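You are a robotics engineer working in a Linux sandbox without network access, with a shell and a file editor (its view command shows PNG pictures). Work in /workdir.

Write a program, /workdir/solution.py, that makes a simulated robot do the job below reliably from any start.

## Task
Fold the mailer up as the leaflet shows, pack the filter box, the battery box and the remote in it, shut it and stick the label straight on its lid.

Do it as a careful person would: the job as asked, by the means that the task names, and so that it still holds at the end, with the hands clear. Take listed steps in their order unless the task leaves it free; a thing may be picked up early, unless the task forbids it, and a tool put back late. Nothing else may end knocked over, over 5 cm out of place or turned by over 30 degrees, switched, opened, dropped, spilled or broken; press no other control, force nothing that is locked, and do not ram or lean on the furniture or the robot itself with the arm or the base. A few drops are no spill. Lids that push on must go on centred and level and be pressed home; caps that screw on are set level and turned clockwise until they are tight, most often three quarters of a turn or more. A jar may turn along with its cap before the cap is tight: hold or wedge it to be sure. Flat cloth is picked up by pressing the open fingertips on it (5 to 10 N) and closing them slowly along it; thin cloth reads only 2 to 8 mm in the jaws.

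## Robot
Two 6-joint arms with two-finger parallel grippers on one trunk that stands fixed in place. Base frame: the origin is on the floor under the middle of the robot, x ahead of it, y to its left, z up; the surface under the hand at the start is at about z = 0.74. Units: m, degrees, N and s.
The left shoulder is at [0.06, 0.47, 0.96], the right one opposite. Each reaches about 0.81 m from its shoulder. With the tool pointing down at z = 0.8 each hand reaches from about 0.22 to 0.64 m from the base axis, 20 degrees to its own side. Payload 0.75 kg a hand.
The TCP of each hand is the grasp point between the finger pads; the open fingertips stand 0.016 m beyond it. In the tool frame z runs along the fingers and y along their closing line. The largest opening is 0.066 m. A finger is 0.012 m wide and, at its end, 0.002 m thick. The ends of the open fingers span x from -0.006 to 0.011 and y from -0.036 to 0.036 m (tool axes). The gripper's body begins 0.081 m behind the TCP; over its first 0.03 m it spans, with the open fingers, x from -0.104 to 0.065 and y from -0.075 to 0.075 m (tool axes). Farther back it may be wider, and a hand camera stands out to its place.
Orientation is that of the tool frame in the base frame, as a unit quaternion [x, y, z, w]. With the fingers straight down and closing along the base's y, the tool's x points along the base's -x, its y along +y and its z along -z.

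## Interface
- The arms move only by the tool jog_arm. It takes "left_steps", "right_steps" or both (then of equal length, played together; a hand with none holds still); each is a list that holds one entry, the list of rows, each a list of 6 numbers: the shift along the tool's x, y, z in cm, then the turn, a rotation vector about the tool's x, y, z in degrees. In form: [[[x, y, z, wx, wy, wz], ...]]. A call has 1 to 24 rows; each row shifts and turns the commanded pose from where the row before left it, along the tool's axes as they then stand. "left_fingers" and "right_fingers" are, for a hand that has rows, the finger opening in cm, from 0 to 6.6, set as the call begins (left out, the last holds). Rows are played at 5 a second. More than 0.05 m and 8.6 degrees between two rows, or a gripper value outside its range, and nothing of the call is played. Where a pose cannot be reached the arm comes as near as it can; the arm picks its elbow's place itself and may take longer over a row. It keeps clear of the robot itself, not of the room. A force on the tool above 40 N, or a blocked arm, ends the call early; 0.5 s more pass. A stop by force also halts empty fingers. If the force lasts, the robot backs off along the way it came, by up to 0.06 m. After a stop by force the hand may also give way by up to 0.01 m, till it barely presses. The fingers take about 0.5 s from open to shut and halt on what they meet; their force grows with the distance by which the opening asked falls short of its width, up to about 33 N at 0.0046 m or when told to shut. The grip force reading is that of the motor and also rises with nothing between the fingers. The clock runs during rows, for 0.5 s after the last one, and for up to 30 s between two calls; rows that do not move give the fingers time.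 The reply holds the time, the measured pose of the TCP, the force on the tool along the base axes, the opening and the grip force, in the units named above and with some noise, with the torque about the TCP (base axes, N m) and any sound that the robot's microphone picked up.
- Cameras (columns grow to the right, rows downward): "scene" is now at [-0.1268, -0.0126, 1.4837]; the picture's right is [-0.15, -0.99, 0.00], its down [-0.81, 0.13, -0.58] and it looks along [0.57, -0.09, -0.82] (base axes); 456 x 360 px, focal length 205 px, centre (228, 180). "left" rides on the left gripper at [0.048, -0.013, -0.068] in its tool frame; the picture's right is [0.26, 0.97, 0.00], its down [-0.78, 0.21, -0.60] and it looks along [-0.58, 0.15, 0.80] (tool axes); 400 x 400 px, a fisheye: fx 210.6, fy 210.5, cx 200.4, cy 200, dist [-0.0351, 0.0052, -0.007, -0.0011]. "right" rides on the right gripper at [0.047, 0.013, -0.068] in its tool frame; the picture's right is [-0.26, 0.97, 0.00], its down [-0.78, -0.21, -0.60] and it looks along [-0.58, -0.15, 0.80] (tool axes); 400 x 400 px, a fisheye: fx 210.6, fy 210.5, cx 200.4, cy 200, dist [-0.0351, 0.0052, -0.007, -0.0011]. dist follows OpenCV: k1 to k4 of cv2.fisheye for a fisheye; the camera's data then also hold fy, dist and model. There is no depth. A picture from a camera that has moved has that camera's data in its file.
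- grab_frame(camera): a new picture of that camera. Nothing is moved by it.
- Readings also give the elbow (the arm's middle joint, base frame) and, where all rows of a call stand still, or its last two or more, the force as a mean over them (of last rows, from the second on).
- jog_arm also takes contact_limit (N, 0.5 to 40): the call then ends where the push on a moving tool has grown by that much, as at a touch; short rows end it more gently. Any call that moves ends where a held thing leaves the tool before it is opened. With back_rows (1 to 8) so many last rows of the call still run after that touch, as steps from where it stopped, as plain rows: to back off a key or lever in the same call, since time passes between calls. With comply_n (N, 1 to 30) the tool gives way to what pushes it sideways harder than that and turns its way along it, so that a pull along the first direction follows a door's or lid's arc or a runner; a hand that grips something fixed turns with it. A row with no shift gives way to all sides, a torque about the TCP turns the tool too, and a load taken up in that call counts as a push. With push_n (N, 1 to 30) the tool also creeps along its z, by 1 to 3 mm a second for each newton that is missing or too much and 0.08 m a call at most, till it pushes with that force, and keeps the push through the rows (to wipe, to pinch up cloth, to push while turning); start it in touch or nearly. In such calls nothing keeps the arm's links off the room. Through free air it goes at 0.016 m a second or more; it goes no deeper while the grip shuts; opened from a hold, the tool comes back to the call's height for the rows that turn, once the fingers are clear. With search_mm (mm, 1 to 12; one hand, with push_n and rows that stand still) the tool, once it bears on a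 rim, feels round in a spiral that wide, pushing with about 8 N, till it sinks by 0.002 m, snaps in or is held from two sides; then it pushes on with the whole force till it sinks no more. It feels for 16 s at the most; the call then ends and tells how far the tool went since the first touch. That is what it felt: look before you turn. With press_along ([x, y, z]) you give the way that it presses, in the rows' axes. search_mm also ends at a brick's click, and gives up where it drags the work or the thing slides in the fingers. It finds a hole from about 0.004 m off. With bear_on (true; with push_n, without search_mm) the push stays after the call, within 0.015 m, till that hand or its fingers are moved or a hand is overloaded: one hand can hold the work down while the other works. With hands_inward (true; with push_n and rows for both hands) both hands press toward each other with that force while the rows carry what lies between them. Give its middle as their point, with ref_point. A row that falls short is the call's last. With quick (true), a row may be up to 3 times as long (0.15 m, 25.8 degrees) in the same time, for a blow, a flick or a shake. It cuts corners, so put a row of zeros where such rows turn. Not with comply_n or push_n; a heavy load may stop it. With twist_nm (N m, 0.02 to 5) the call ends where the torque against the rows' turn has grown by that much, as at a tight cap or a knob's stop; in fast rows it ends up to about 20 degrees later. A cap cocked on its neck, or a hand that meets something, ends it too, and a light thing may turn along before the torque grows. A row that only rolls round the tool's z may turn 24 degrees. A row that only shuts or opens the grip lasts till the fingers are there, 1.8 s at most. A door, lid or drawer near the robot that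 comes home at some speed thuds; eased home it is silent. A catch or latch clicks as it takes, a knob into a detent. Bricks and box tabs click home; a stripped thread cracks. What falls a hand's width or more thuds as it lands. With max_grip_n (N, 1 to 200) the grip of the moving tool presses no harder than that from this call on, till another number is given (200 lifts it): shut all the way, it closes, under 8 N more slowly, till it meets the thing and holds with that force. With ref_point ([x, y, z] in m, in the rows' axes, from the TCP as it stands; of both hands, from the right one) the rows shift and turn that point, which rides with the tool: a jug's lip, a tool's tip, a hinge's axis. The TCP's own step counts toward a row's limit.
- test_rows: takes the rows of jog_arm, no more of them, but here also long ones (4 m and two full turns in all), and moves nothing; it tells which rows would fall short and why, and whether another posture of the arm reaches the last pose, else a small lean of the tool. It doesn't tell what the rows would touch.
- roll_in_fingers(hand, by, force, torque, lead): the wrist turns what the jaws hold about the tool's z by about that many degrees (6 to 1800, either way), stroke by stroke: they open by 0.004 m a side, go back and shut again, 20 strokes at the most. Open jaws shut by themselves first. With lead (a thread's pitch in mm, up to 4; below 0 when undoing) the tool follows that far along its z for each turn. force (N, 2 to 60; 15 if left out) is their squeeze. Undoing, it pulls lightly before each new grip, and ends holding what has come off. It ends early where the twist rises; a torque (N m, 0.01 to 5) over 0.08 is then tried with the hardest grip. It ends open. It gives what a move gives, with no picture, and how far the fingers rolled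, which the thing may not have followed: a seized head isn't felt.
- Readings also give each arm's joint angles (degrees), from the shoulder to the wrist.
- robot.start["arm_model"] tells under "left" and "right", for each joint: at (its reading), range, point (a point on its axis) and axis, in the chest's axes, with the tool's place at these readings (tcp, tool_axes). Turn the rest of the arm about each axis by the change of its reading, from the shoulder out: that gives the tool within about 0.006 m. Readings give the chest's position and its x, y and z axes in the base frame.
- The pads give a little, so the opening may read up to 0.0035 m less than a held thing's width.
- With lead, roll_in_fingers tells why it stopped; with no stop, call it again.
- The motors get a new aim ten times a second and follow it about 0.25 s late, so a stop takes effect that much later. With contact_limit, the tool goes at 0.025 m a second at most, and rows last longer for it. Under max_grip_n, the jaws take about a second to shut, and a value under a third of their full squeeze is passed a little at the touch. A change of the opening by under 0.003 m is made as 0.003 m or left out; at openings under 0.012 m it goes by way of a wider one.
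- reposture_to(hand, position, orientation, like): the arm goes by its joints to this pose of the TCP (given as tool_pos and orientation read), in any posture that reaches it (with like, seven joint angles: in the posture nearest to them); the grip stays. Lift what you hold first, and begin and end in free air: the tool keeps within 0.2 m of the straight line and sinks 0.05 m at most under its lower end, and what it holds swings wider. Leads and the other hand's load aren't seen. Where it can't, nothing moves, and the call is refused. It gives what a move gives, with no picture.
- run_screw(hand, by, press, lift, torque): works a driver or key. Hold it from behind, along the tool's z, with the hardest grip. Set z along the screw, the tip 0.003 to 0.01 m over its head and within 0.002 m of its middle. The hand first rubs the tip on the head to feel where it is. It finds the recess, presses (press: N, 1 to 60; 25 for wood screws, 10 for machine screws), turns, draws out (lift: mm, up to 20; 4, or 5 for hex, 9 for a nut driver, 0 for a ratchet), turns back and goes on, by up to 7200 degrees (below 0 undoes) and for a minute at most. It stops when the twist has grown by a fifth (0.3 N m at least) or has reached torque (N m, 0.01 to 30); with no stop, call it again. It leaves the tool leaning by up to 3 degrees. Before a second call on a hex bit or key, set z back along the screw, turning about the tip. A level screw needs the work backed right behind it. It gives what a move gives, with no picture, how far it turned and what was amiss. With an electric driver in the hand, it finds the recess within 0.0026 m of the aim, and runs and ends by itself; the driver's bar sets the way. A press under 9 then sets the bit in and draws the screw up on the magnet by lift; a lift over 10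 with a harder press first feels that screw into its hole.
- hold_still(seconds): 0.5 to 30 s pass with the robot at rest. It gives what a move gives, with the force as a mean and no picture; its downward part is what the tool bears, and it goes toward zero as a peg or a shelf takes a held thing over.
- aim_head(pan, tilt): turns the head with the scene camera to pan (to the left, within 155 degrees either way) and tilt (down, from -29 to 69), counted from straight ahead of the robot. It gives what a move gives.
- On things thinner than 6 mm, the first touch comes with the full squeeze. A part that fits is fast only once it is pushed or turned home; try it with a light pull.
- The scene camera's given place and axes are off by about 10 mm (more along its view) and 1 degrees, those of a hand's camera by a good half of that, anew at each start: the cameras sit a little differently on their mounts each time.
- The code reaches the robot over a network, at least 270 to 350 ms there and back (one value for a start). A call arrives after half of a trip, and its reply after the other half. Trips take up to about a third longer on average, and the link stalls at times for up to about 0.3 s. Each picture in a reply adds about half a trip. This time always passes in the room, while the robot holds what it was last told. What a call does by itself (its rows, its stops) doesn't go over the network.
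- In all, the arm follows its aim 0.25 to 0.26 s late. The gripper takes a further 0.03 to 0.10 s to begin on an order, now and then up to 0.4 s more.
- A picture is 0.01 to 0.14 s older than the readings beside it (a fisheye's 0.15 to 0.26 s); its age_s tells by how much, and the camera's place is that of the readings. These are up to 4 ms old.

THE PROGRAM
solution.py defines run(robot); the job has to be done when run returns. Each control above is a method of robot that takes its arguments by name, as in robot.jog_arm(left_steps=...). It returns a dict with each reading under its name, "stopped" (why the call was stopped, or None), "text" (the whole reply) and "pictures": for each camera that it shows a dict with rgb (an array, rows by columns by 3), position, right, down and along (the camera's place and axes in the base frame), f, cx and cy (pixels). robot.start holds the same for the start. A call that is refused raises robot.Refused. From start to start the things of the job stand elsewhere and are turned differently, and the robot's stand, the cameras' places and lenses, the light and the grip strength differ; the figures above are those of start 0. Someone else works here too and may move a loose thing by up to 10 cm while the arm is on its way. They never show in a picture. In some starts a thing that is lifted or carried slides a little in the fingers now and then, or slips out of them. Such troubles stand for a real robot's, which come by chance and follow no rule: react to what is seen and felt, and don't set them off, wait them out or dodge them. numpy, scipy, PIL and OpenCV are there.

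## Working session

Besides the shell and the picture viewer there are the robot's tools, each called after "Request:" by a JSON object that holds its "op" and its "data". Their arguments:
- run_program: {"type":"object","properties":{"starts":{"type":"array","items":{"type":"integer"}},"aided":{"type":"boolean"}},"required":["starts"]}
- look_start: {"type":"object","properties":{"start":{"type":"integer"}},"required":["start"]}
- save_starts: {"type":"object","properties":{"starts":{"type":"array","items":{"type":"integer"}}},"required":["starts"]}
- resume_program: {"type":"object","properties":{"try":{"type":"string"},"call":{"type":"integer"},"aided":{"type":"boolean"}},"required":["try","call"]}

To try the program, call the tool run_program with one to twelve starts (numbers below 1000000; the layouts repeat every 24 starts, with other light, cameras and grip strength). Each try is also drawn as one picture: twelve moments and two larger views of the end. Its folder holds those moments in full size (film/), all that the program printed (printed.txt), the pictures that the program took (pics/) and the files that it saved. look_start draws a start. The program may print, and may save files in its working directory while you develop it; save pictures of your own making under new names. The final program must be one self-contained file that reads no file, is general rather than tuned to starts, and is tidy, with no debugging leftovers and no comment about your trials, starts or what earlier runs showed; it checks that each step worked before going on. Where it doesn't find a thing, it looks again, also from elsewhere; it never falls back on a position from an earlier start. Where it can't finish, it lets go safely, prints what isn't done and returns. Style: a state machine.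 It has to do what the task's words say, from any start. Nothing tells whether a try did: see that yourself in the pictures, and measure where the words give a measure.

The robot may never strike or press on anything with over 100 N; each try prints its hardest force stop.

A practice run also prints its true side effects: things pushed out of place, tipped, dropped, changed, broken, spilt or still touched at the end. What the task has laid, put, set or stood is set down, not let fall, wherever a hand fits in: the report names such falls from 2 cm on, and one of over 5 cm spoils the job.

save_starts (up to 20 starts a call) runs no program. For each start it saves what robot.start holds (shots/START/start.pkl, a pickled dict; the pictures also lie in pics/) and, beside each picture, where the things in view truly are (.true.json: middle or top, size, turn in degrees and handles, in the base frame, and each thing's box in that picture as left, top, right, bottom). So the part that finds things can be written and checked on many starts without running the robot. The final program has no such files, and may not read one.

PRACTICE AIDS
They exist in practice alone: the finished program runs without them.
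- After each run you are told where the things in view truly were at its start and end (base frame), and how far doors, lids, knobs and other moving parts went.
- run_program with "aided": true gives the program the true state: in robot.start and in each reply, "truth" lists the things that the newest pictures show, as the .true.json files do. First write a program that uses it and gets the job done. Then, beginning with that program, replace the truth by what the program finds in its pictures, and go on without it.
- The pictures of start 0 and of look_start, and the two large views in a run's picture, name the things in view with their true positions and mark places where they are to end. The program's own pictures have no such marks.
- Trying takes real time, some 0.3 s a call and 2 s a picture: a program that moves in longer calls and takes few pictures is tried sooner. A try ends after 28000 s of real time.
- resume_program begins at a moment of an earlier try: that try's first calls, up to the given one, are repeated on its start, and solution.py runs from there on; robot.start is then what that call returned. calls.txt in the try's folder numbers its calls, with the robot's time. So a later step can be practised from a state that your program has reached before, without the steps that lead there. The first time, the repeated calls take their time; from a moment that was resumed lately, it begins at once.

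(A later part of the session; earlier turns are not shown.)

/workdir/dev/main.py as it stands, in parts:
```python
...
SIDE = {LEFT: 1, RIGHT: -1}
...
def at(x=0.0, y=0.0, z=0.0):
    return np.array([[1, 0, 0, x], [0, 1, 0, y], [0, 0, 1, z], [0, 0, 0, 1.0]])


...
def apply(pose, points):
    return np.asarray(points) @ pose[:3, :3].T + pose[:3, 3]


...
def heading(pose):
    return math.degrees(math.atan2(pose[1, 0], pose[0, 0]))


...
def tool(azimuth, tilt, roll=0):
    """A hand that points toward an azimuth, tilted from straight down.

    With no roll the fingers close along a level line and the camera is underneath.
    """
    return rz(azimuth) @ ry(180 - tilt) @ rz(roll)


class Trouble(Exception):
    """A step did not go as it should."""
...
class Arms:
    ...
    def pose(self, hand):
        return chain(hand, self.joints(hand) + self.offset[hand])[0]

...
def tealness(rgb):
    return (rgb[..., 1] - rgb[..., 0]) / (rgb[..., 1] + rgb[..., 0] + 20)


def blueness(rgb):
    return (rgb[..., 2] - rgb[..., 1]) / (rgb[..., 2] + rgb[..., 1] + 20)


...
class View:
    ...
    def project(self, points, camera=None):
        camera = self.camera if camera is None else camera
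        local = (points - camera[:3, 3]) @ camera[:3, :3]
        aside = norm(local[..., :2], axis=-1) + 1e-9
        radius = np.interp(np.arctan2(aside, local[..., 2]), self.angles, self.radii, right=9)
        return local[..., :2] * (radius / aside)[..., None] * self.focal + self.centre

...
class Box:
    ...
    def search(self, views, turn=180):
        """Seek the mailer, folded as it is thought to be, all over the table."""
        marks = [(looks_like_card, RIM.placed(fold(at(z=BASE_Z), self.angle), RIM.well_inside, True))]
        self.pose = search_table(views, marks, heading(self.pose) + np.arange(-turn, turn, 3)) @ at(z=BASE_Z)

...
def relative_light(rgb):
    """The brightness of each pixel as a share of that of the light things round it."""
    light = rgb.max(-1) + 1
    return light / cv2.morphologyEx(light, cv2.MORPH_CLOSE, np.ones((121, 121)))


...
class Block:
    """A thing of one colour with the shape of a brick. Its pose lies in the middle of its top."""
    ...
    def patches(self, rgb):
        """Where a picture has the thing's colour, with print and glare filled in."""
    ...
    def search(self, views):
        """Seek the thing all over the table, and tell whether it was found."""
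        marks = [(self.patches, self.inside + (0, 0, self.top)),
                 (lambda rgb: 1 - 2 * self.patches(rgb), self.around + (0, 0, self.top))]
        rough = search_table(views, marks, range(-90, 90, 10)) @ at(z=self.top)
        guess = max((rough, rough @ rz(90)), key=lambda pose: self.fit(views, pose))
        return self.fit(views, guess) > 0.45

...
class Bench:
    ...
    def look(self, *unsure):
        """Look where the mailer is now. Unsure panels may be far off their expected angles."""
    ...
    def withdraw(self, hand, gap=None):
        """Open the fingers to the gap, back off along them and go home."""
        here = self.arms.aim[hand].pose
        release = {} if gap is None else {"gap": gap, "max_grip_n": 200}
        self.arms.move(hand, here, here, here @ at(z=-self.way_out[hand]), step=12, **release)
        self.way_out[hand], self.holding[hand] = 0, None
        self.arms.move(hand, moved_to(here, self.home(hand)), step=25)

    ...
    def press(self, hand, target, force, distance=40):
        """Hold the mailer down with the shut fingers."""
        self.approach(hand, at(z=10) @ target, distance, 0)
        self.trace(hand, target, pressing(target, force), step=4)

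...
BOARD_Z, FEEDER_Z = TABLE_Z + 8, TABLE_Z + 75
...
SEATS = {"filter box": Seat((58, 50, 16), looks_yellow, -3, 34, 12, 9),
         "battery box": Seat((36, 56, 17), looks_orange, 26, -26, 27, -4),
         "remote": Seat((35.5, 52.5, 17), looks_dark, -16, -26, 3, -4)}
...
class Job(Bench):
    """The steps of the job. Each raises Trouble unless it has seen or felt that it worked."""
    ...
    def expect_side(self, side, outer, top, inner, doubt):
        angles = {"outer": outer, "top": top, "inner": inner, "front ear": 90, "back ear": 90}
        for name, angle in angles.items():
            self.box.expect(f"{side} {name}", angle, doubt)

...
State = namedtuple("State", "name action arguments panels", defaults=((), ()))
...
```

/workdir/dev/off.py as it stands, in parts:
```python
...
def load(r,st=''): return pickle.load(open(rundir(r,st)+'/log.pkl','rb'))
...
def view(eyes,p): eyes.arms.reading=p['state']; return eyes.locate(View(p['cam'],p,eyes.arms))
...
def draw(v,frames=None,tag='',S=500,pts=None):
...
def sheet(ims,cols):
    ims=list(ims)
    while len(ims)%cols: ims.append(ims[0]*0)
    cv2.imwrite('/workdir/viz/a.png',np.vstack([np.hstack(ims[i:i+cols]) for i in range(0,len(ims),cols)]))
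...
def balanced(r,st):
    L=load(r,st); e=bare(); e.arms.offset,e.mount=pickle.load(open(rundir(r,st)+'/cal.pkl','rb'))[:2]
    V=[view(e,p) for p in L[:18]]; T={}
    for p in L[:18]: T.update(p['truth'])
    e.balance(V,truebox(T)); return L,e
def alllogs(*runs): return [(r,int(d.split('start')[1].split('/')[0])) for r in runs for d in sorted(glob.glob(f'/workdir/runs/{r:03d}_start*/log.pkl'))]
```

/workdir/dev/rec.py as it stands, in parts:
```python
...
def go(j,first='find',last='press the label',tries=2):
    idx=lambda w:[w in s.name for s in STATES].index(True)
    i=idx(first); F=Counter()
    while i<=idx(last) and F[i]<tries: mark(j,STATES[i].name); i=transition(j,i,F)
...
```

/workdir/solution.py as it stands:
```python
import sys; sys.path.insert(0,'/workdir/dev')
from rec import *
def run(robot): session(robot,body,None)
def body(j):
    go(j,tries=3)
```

View /workdir/runs/082_start53/film.png

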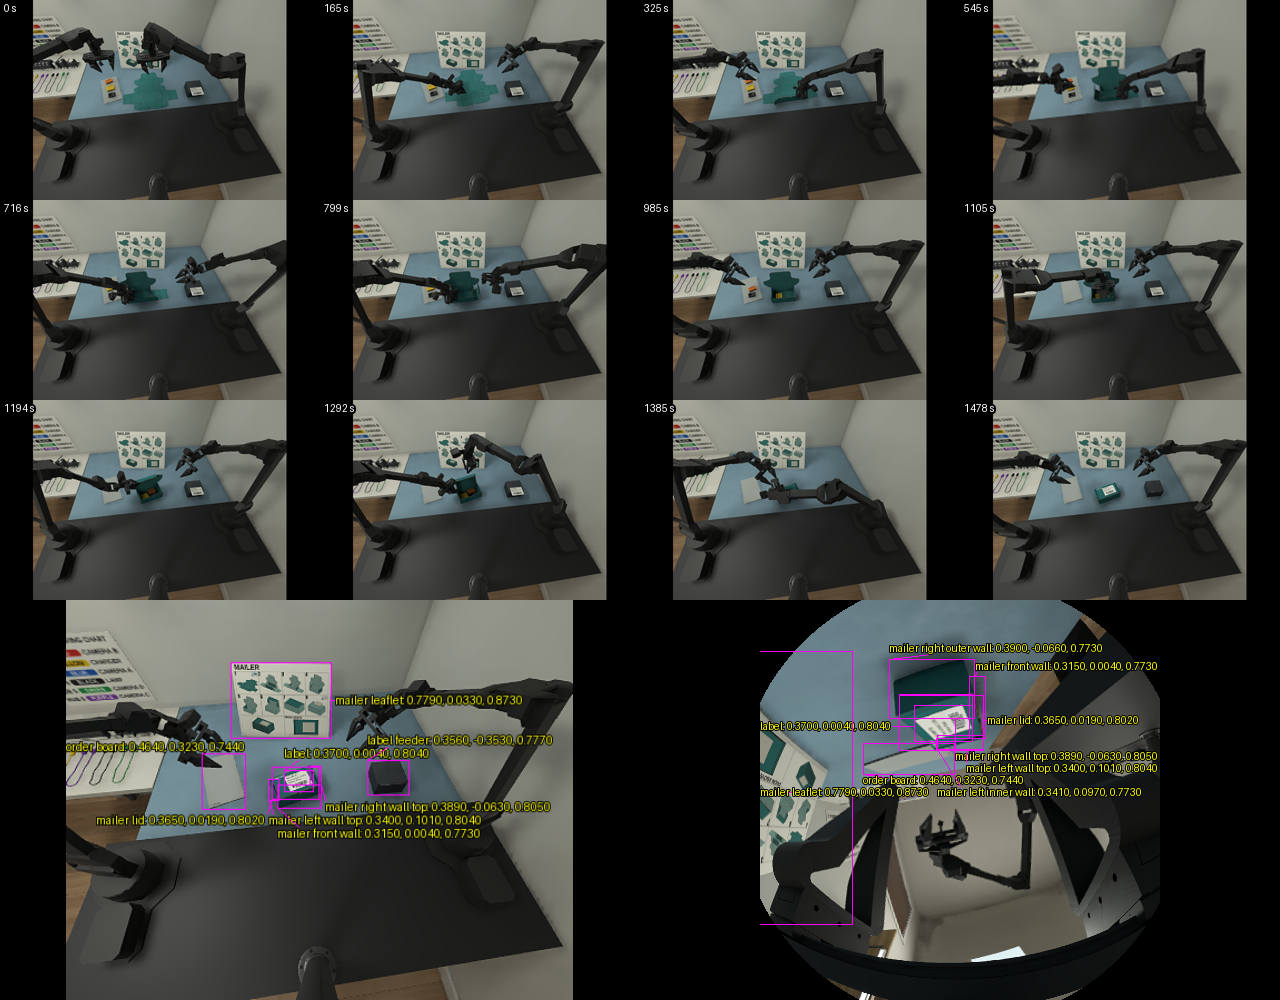

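```bash
cd /workdir && sed -i "s/'run','look','transition'/'run','look','trouble_in','transition'/" dev/rec.py && grep -B3 -A8 "^Trying" runs/082_start53/out.txt | cut -c1-150; dev/py <<'E'
L,e=balanced(82,102); s=SEATS['remote']; b=Block('remote',s.size,BOARD_Z+17,s.looks_right); ims=[];ms=[]
for i in (176,177,178,179):
    v=view(e,L[i]); x,y=v.project(np.array([[441,225,765.]]))[0].astype(int); x=np.clip(x,40,360); y=np.clip(y,40,360)
    ims.append(cv2.resize(np.asarray(L[i]['rgb'])[y-40:y+40,x-40:x+40,::-1],(240,240),interpolation=cv2.INTER_CUBIC))
    m=np.dstack([b.patches(v.rgb),b.looks_right(v.rgb),relative_light(v.rgb)])[y-40:y+40,x-40:x+40]
    ms.append(cv2.resize((255*m).astype(np.uint8),(240,240),interpolation=cv2.INTER_NEAREST))
sheet(ims+ms,4)
E
```

```text
149 trouble_in/pick_up/find/search batter q1.90 e[ 9 -7  0] -1 tilt0 moved[5 1 0 0 0 2]
150 trouble_in/pick_up batter q0.99 e[ 8 -6 -1] -1 tilt0 moved[ 0  1 -1  0  0  0]
151 trouble_in/pick_up batter q0.00 e[97 31 -1] -1 tilt0 moved[0 0 0 0 0 0]
Trying to pick up the battery box: the battery box has been moved.
154 trouble_in/recover (363,48,-1) a99 e(6,-4,-0)
== pick up the battery box call 451 t985
156 trouble_in/pick_up/find/search batter q1.91 e[ 9 -6  0] -1 tilt0 moved[1 1 0 0 0 2]
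157 trouble_in/pick_up batter q0.99 e[ 8 -6 -1] -1 tilt0 moved[ 0  0 -1  0  0  0]
158 trouble_in/pick_up batter q0.99 e[ 8 -6 -1] -1 tilt0 moved[0 0 0 0 0 0]
   left gap 55.6
== pack the battery box call 470 t1028
161 trouble_in/pack (363,48,-1) a98 e(6,-4,-0)
```

View /workdir/viz/a.png

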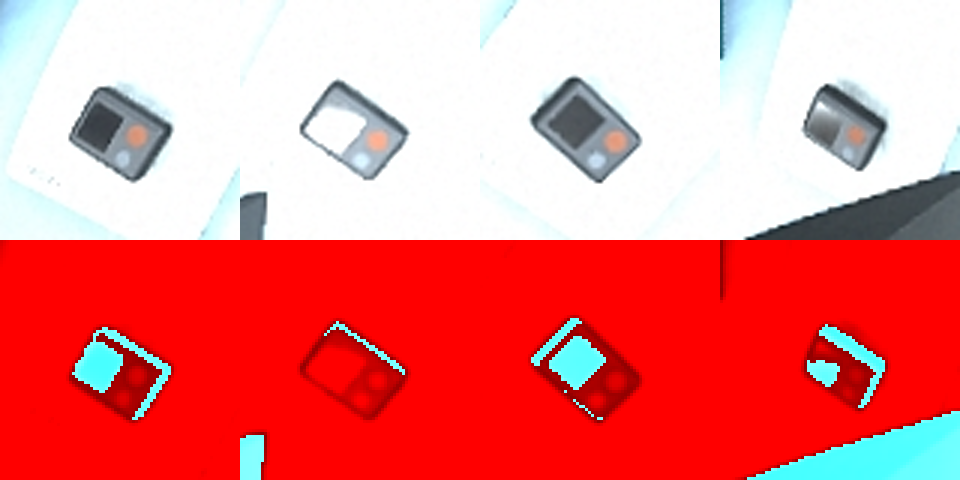

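```bash
cd /workdir && dev/ed <<'E'
sub('''    return (relative_light(rgb) < 0.55) & (tealness(rgb) < 0.12) & (blueness(rgb) > -0.2)
''','''    overexposure = np.clip(BOARD_LIGHT / rgb.max(), 1, 1.5)
    return (relative_light(rgb) < 0.55 * overexposure) & (tealness(rgb) < 0.12) & (blueness(rgb) > -0.2)
''')
sub('''CARD_COLOUR = np.array([54, 112, 112])
''','''CARD_COLOUR = np.array([54, 112, 112])
BOARD_LIGHT = 185
''')
E
cd dev; (python expo.py '[(76,24),(76,25),(76,30),(74,22),(74,3),(67,13)]' '[240]' > ../viz/o1.txt &  python expo.py '[(82,52),(82,5005),(82,5045),(82,120),(82,121)]' '[0]' > ../viz/o2.txt; wait); cat ../viz/o1.txt ../viz/o2.txt; cd ..; dev/py <<'E'
L,e=balanced(82,102); s=SEATS['remote']; b=Block('remote',s.size,BOARD_Z+17,s.looks_right); print(e.gains['left'])
for i in (177,178,179,180):
    V=[view(e,p) for p in L[i-1:i+1]]; print(b.search(V),b.fit(V,b.pose),b.pose[:3,3],heading(b.pose))
E
```

```text
76 24 G240 |fil 159 94 95 68 102 |bat 168 96 97 81 130 |rem 170 82 67 35 68 |lab 119 42 61 238
76 25 G240 |fil 146(3,0°) 81 91 85 132 |bat 180 94 95 87 101 |rem 172 73 65 34 58 |lab 175 48 64 250
76 30 G240 |fil 160 97 95 75 156 |bat 136 96 96 133(3,1°) 95 95 68 127 |rem 173 96 95 36(4,1°) 66 |lab 146 46 52 239
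74 22 G240 |fil 174 97 94 61 108 |bat 128 96 97 82 142 |rem 169 83 70 46 69 |lab 83 51 55 227
74 3 G240 |fil 164 93 97 65 110 |bat 181 94 97 61 172 |rem 150 96 70 39 76 |lab 160 38 60 259
67 13 G240 |fil 155 98 93 58 103 |bat 174 96 97 48 152 |rem 146 79 69 28 51(2,5°)
82 52 G0 |fil 195 98 99 85 112 |bat 138 97 99 68 112 |rem 156 97 77 45 44 |lab 148 68 65 263
82 5005 G0 |fil 196 99 87 60 114 |bat 195 99 100 75 117 |rem 162 79 72 28 51(1,4°) |lab 188 68 74 267
82 5045 G0 |fil 187 100 100 79 109 |bat 179 99 99 94 121 |rem 186 97 93 69 72 |lab 157 70 69 265
82 120 G0 |fil 183 99 99 88 102 |bat 193 99 100 76 127 |rem 170 95 75 55 70 |lab 184 64 71 267
82 121 G0 |fil 192 100 99 75 114 |bat 172 99 99 86 117 |rem 148 88 86 76 59 |lab 191 70 74 272
[0.43 0.44 0.44]
True 1.667954802739973 [449.09 219.42 764.93] -24.996755652250013
True 1.7005905862865247 [449.25 219.35 765.  ] -24.338164615211294
True 1.6297056417239342 [449.31 219.61 764.99] -24.751908251460144
False 0.4422457287156329 [377.79 519.42 764.97] 0.3278290375238541
```

```bash
cd /workdir && dev/py <<'E'
b=Block("label",(70,90,0),FEEDER_Z,looks_white); ims=[]
for r,st in [(82,52),(82,120),(82,5045),(82,5005),(82,123)]:
    L,e=balanced(r,st)
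    for i,p in enumerate(L):
        if 'blocks' in p and 'lay_label' in p['tag']:
            V=[view(e,x) for x in L[i-2:i+1]]; g=p['blocks'][-1][1]
            print(st,[round(b.fit([v],g,tilt_doubt=3),2) for v in V], 'gap',V[0].gaps, 'wings',[round(L[i]['truth'].get('mailer '+TRUE[n],{}).get('now',0)) for n in ('left wing','right wing','tuck')])
            if st==120: ims=[draw(v,None,v.name,330,apply(g,b.rim)) for v in V]
sheet(ims,3)
E
grep -h -o -E "lw=[0-9]+" runs/082_start*/out.txt runs/076_start*/out.txt | tr '\n' ' '
```

```text
52 [np.float64(0.0), np.float64(0.64), np.float64(0.0)] gap {'left': 65.9, 'right': 0.0} wings [93, 103, 88]
120 [np.float64(0.0), np.float64(0.69), np.float64(0.01)] gap {'left': 65.9, 'right': 0.0} wings [90, 103, 88]
5045 [np.float64(0.0), np.float64(0.67), np.float64(0.0)] gap {'left': 65.60000000000001, 'right': 0.0} wings [93, 103, 88]
5005 [np.float64(0.0), np.float64(0.61), np.float64(0.02)] gap {'left': 65.9, 'right': 0.0} wings [92, 103, 88]
123 [np.float64(0.0), np.float64(0.74), np.float64(0.02)] gap {'left': 65.8, 'right': 0.0} wings [92, 103, 88]
lw=90 lw=90 lw=91 lw=92 lw=93 lw=92 lw=93 lw=93 lw=89 lw=89 lw=92 lw=90 lw=90 lw=92 lw=91 lw=92 lw=94 lw=92 lw=90 lw=89 lw=92 lw=92 
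```

View /workdir/viz/a.png

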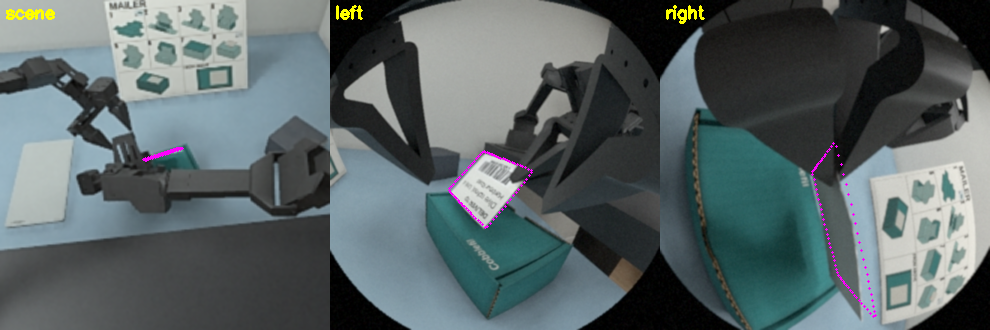

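```bash
cd /workdir && dev/py <<'E'
for r,st in alllogs(82):
    L=load(r,st); P=[p for p in L if 'fold_wings' in p['tag']]
    if not P: continue
    T=P[-1]['truth']; m=T['mailer']; B=at(*(1000*np.array(m['centre'])))@rz(m['yaw']+90)
    print(st,*[f"{n[:3]} {apply(inv(B),1000*np.array(T[n]['centre'])).round()} {(T[n]['yaw']-m['yaw']+45)%90-45:.0f}" for n in SEATS])
E
```

```text
120 fil [-2. 41. 10.] 1 bat [ 28. -28.  10.] -2 rem [-15. -27.  10.] 0
121 fil [-6. 40. 10.] 2 bat [ 27. -28.  10.] 0 rem [-16. -27.  10.] 1
122 fil [-2. 39. 10.] 3 bat [ 27. -28.  10.] -1 rem [-14. -26.  10.] 0
123 fil [-2. 40. 10.] 1 bat [ 26. -26.  10.] -1 rem [-15. -24.  10.] -1
127 fil [-2. 40. 10.] 1 bat [ 27. -26.  10.] -1 rem [-15. -25.  10.] 0
5005 fil [-2. 41. 10.] 1 bat [ 27. -26.  10.] -1 rem [-14. -24.  10.] -1
5045 fil [-5. 39. 10.] 2 bat [ 27. -28.  10.] -1 rem [-15. -27.  10.] 0
52 fil [-4. 40. 10.] 2 bat [ 27. -28.  10.] -1 rem [-16. -26.  10.] 0
53 fil [-6. 40. 10.] 2 bat [ 26. -26.  10.] 0 rem [-18. -27.  10.] -1
```

```bash
cd /workdir && dev/ed <<'E'
sub('''        self.look(f"{side} outer")
        if not self.arms.clicks and self.box.angle[f"{side} outer"] < 82:
            self.expect_side(side, 52, 50, 65, 10)
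            raise Trouble(f"the {side} wall sprang open again")
        self.expect_side(side, 90, 80, 99, 1)
''','''        self.check_side(side, Trouble)

    def seat_side(self, side):
        """Press a rolled wall down from above, so that its tab sits deep in the slot."""
        self.press(side, at(0, 83 * SIDE[side], 65) @ tool(0, 16, 180), 18)
        self.withdraw(side)
        self.check_side(side, Undone)

    def check_side(self, side, kind):
        """See that a rolled wall stands by itself."""
        self.look(f"{side} outer")
        if self.box.angle[f"{side} outer"] < 80:
            self.arms.clicks = 0
            self.expect_side(side, 52, 50, 65, 10)
            raise kind(f"the {side} wall sprang open again")
        self.expect_side(side)
''')
sub('self.expect_side(side, 90, 80, 99, 1)','self.expect_side(side)',2)
sub('def expect_side(self, side, outer, top, inner, doubt):','def expect_side(self, side, outer=90, top=85, inner=94, doubt=1):')
sub('''        State(f"roll the {side} wall in", Job.roll_side, (side,)))],''','''        State(f"roll the {side} wall in", Job.roll_side, (side,)),
        State(f"press the {side} wall down", Job.seat_side, (side,)))],''')
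sub('squeeze=14','squeeze=13')
sub('''        """Lay the label on the lid, far edge first, and hold it down while the fingers let go."""''','''        """See how the label hangs in the fingers, and lay it on the lid with its far edge first.

        The left hand holds it down while the fingers come off its glue.
        """''')
E
sed -i 's/"press the label"/"press the label"/' dev/rec.py
dev/mr <<'E'
go(j,tries=3)
E
python dev/dry2.py '[0]' | grep -i -e seat -e roll -e Trying | head
```

```text
(no output)
```

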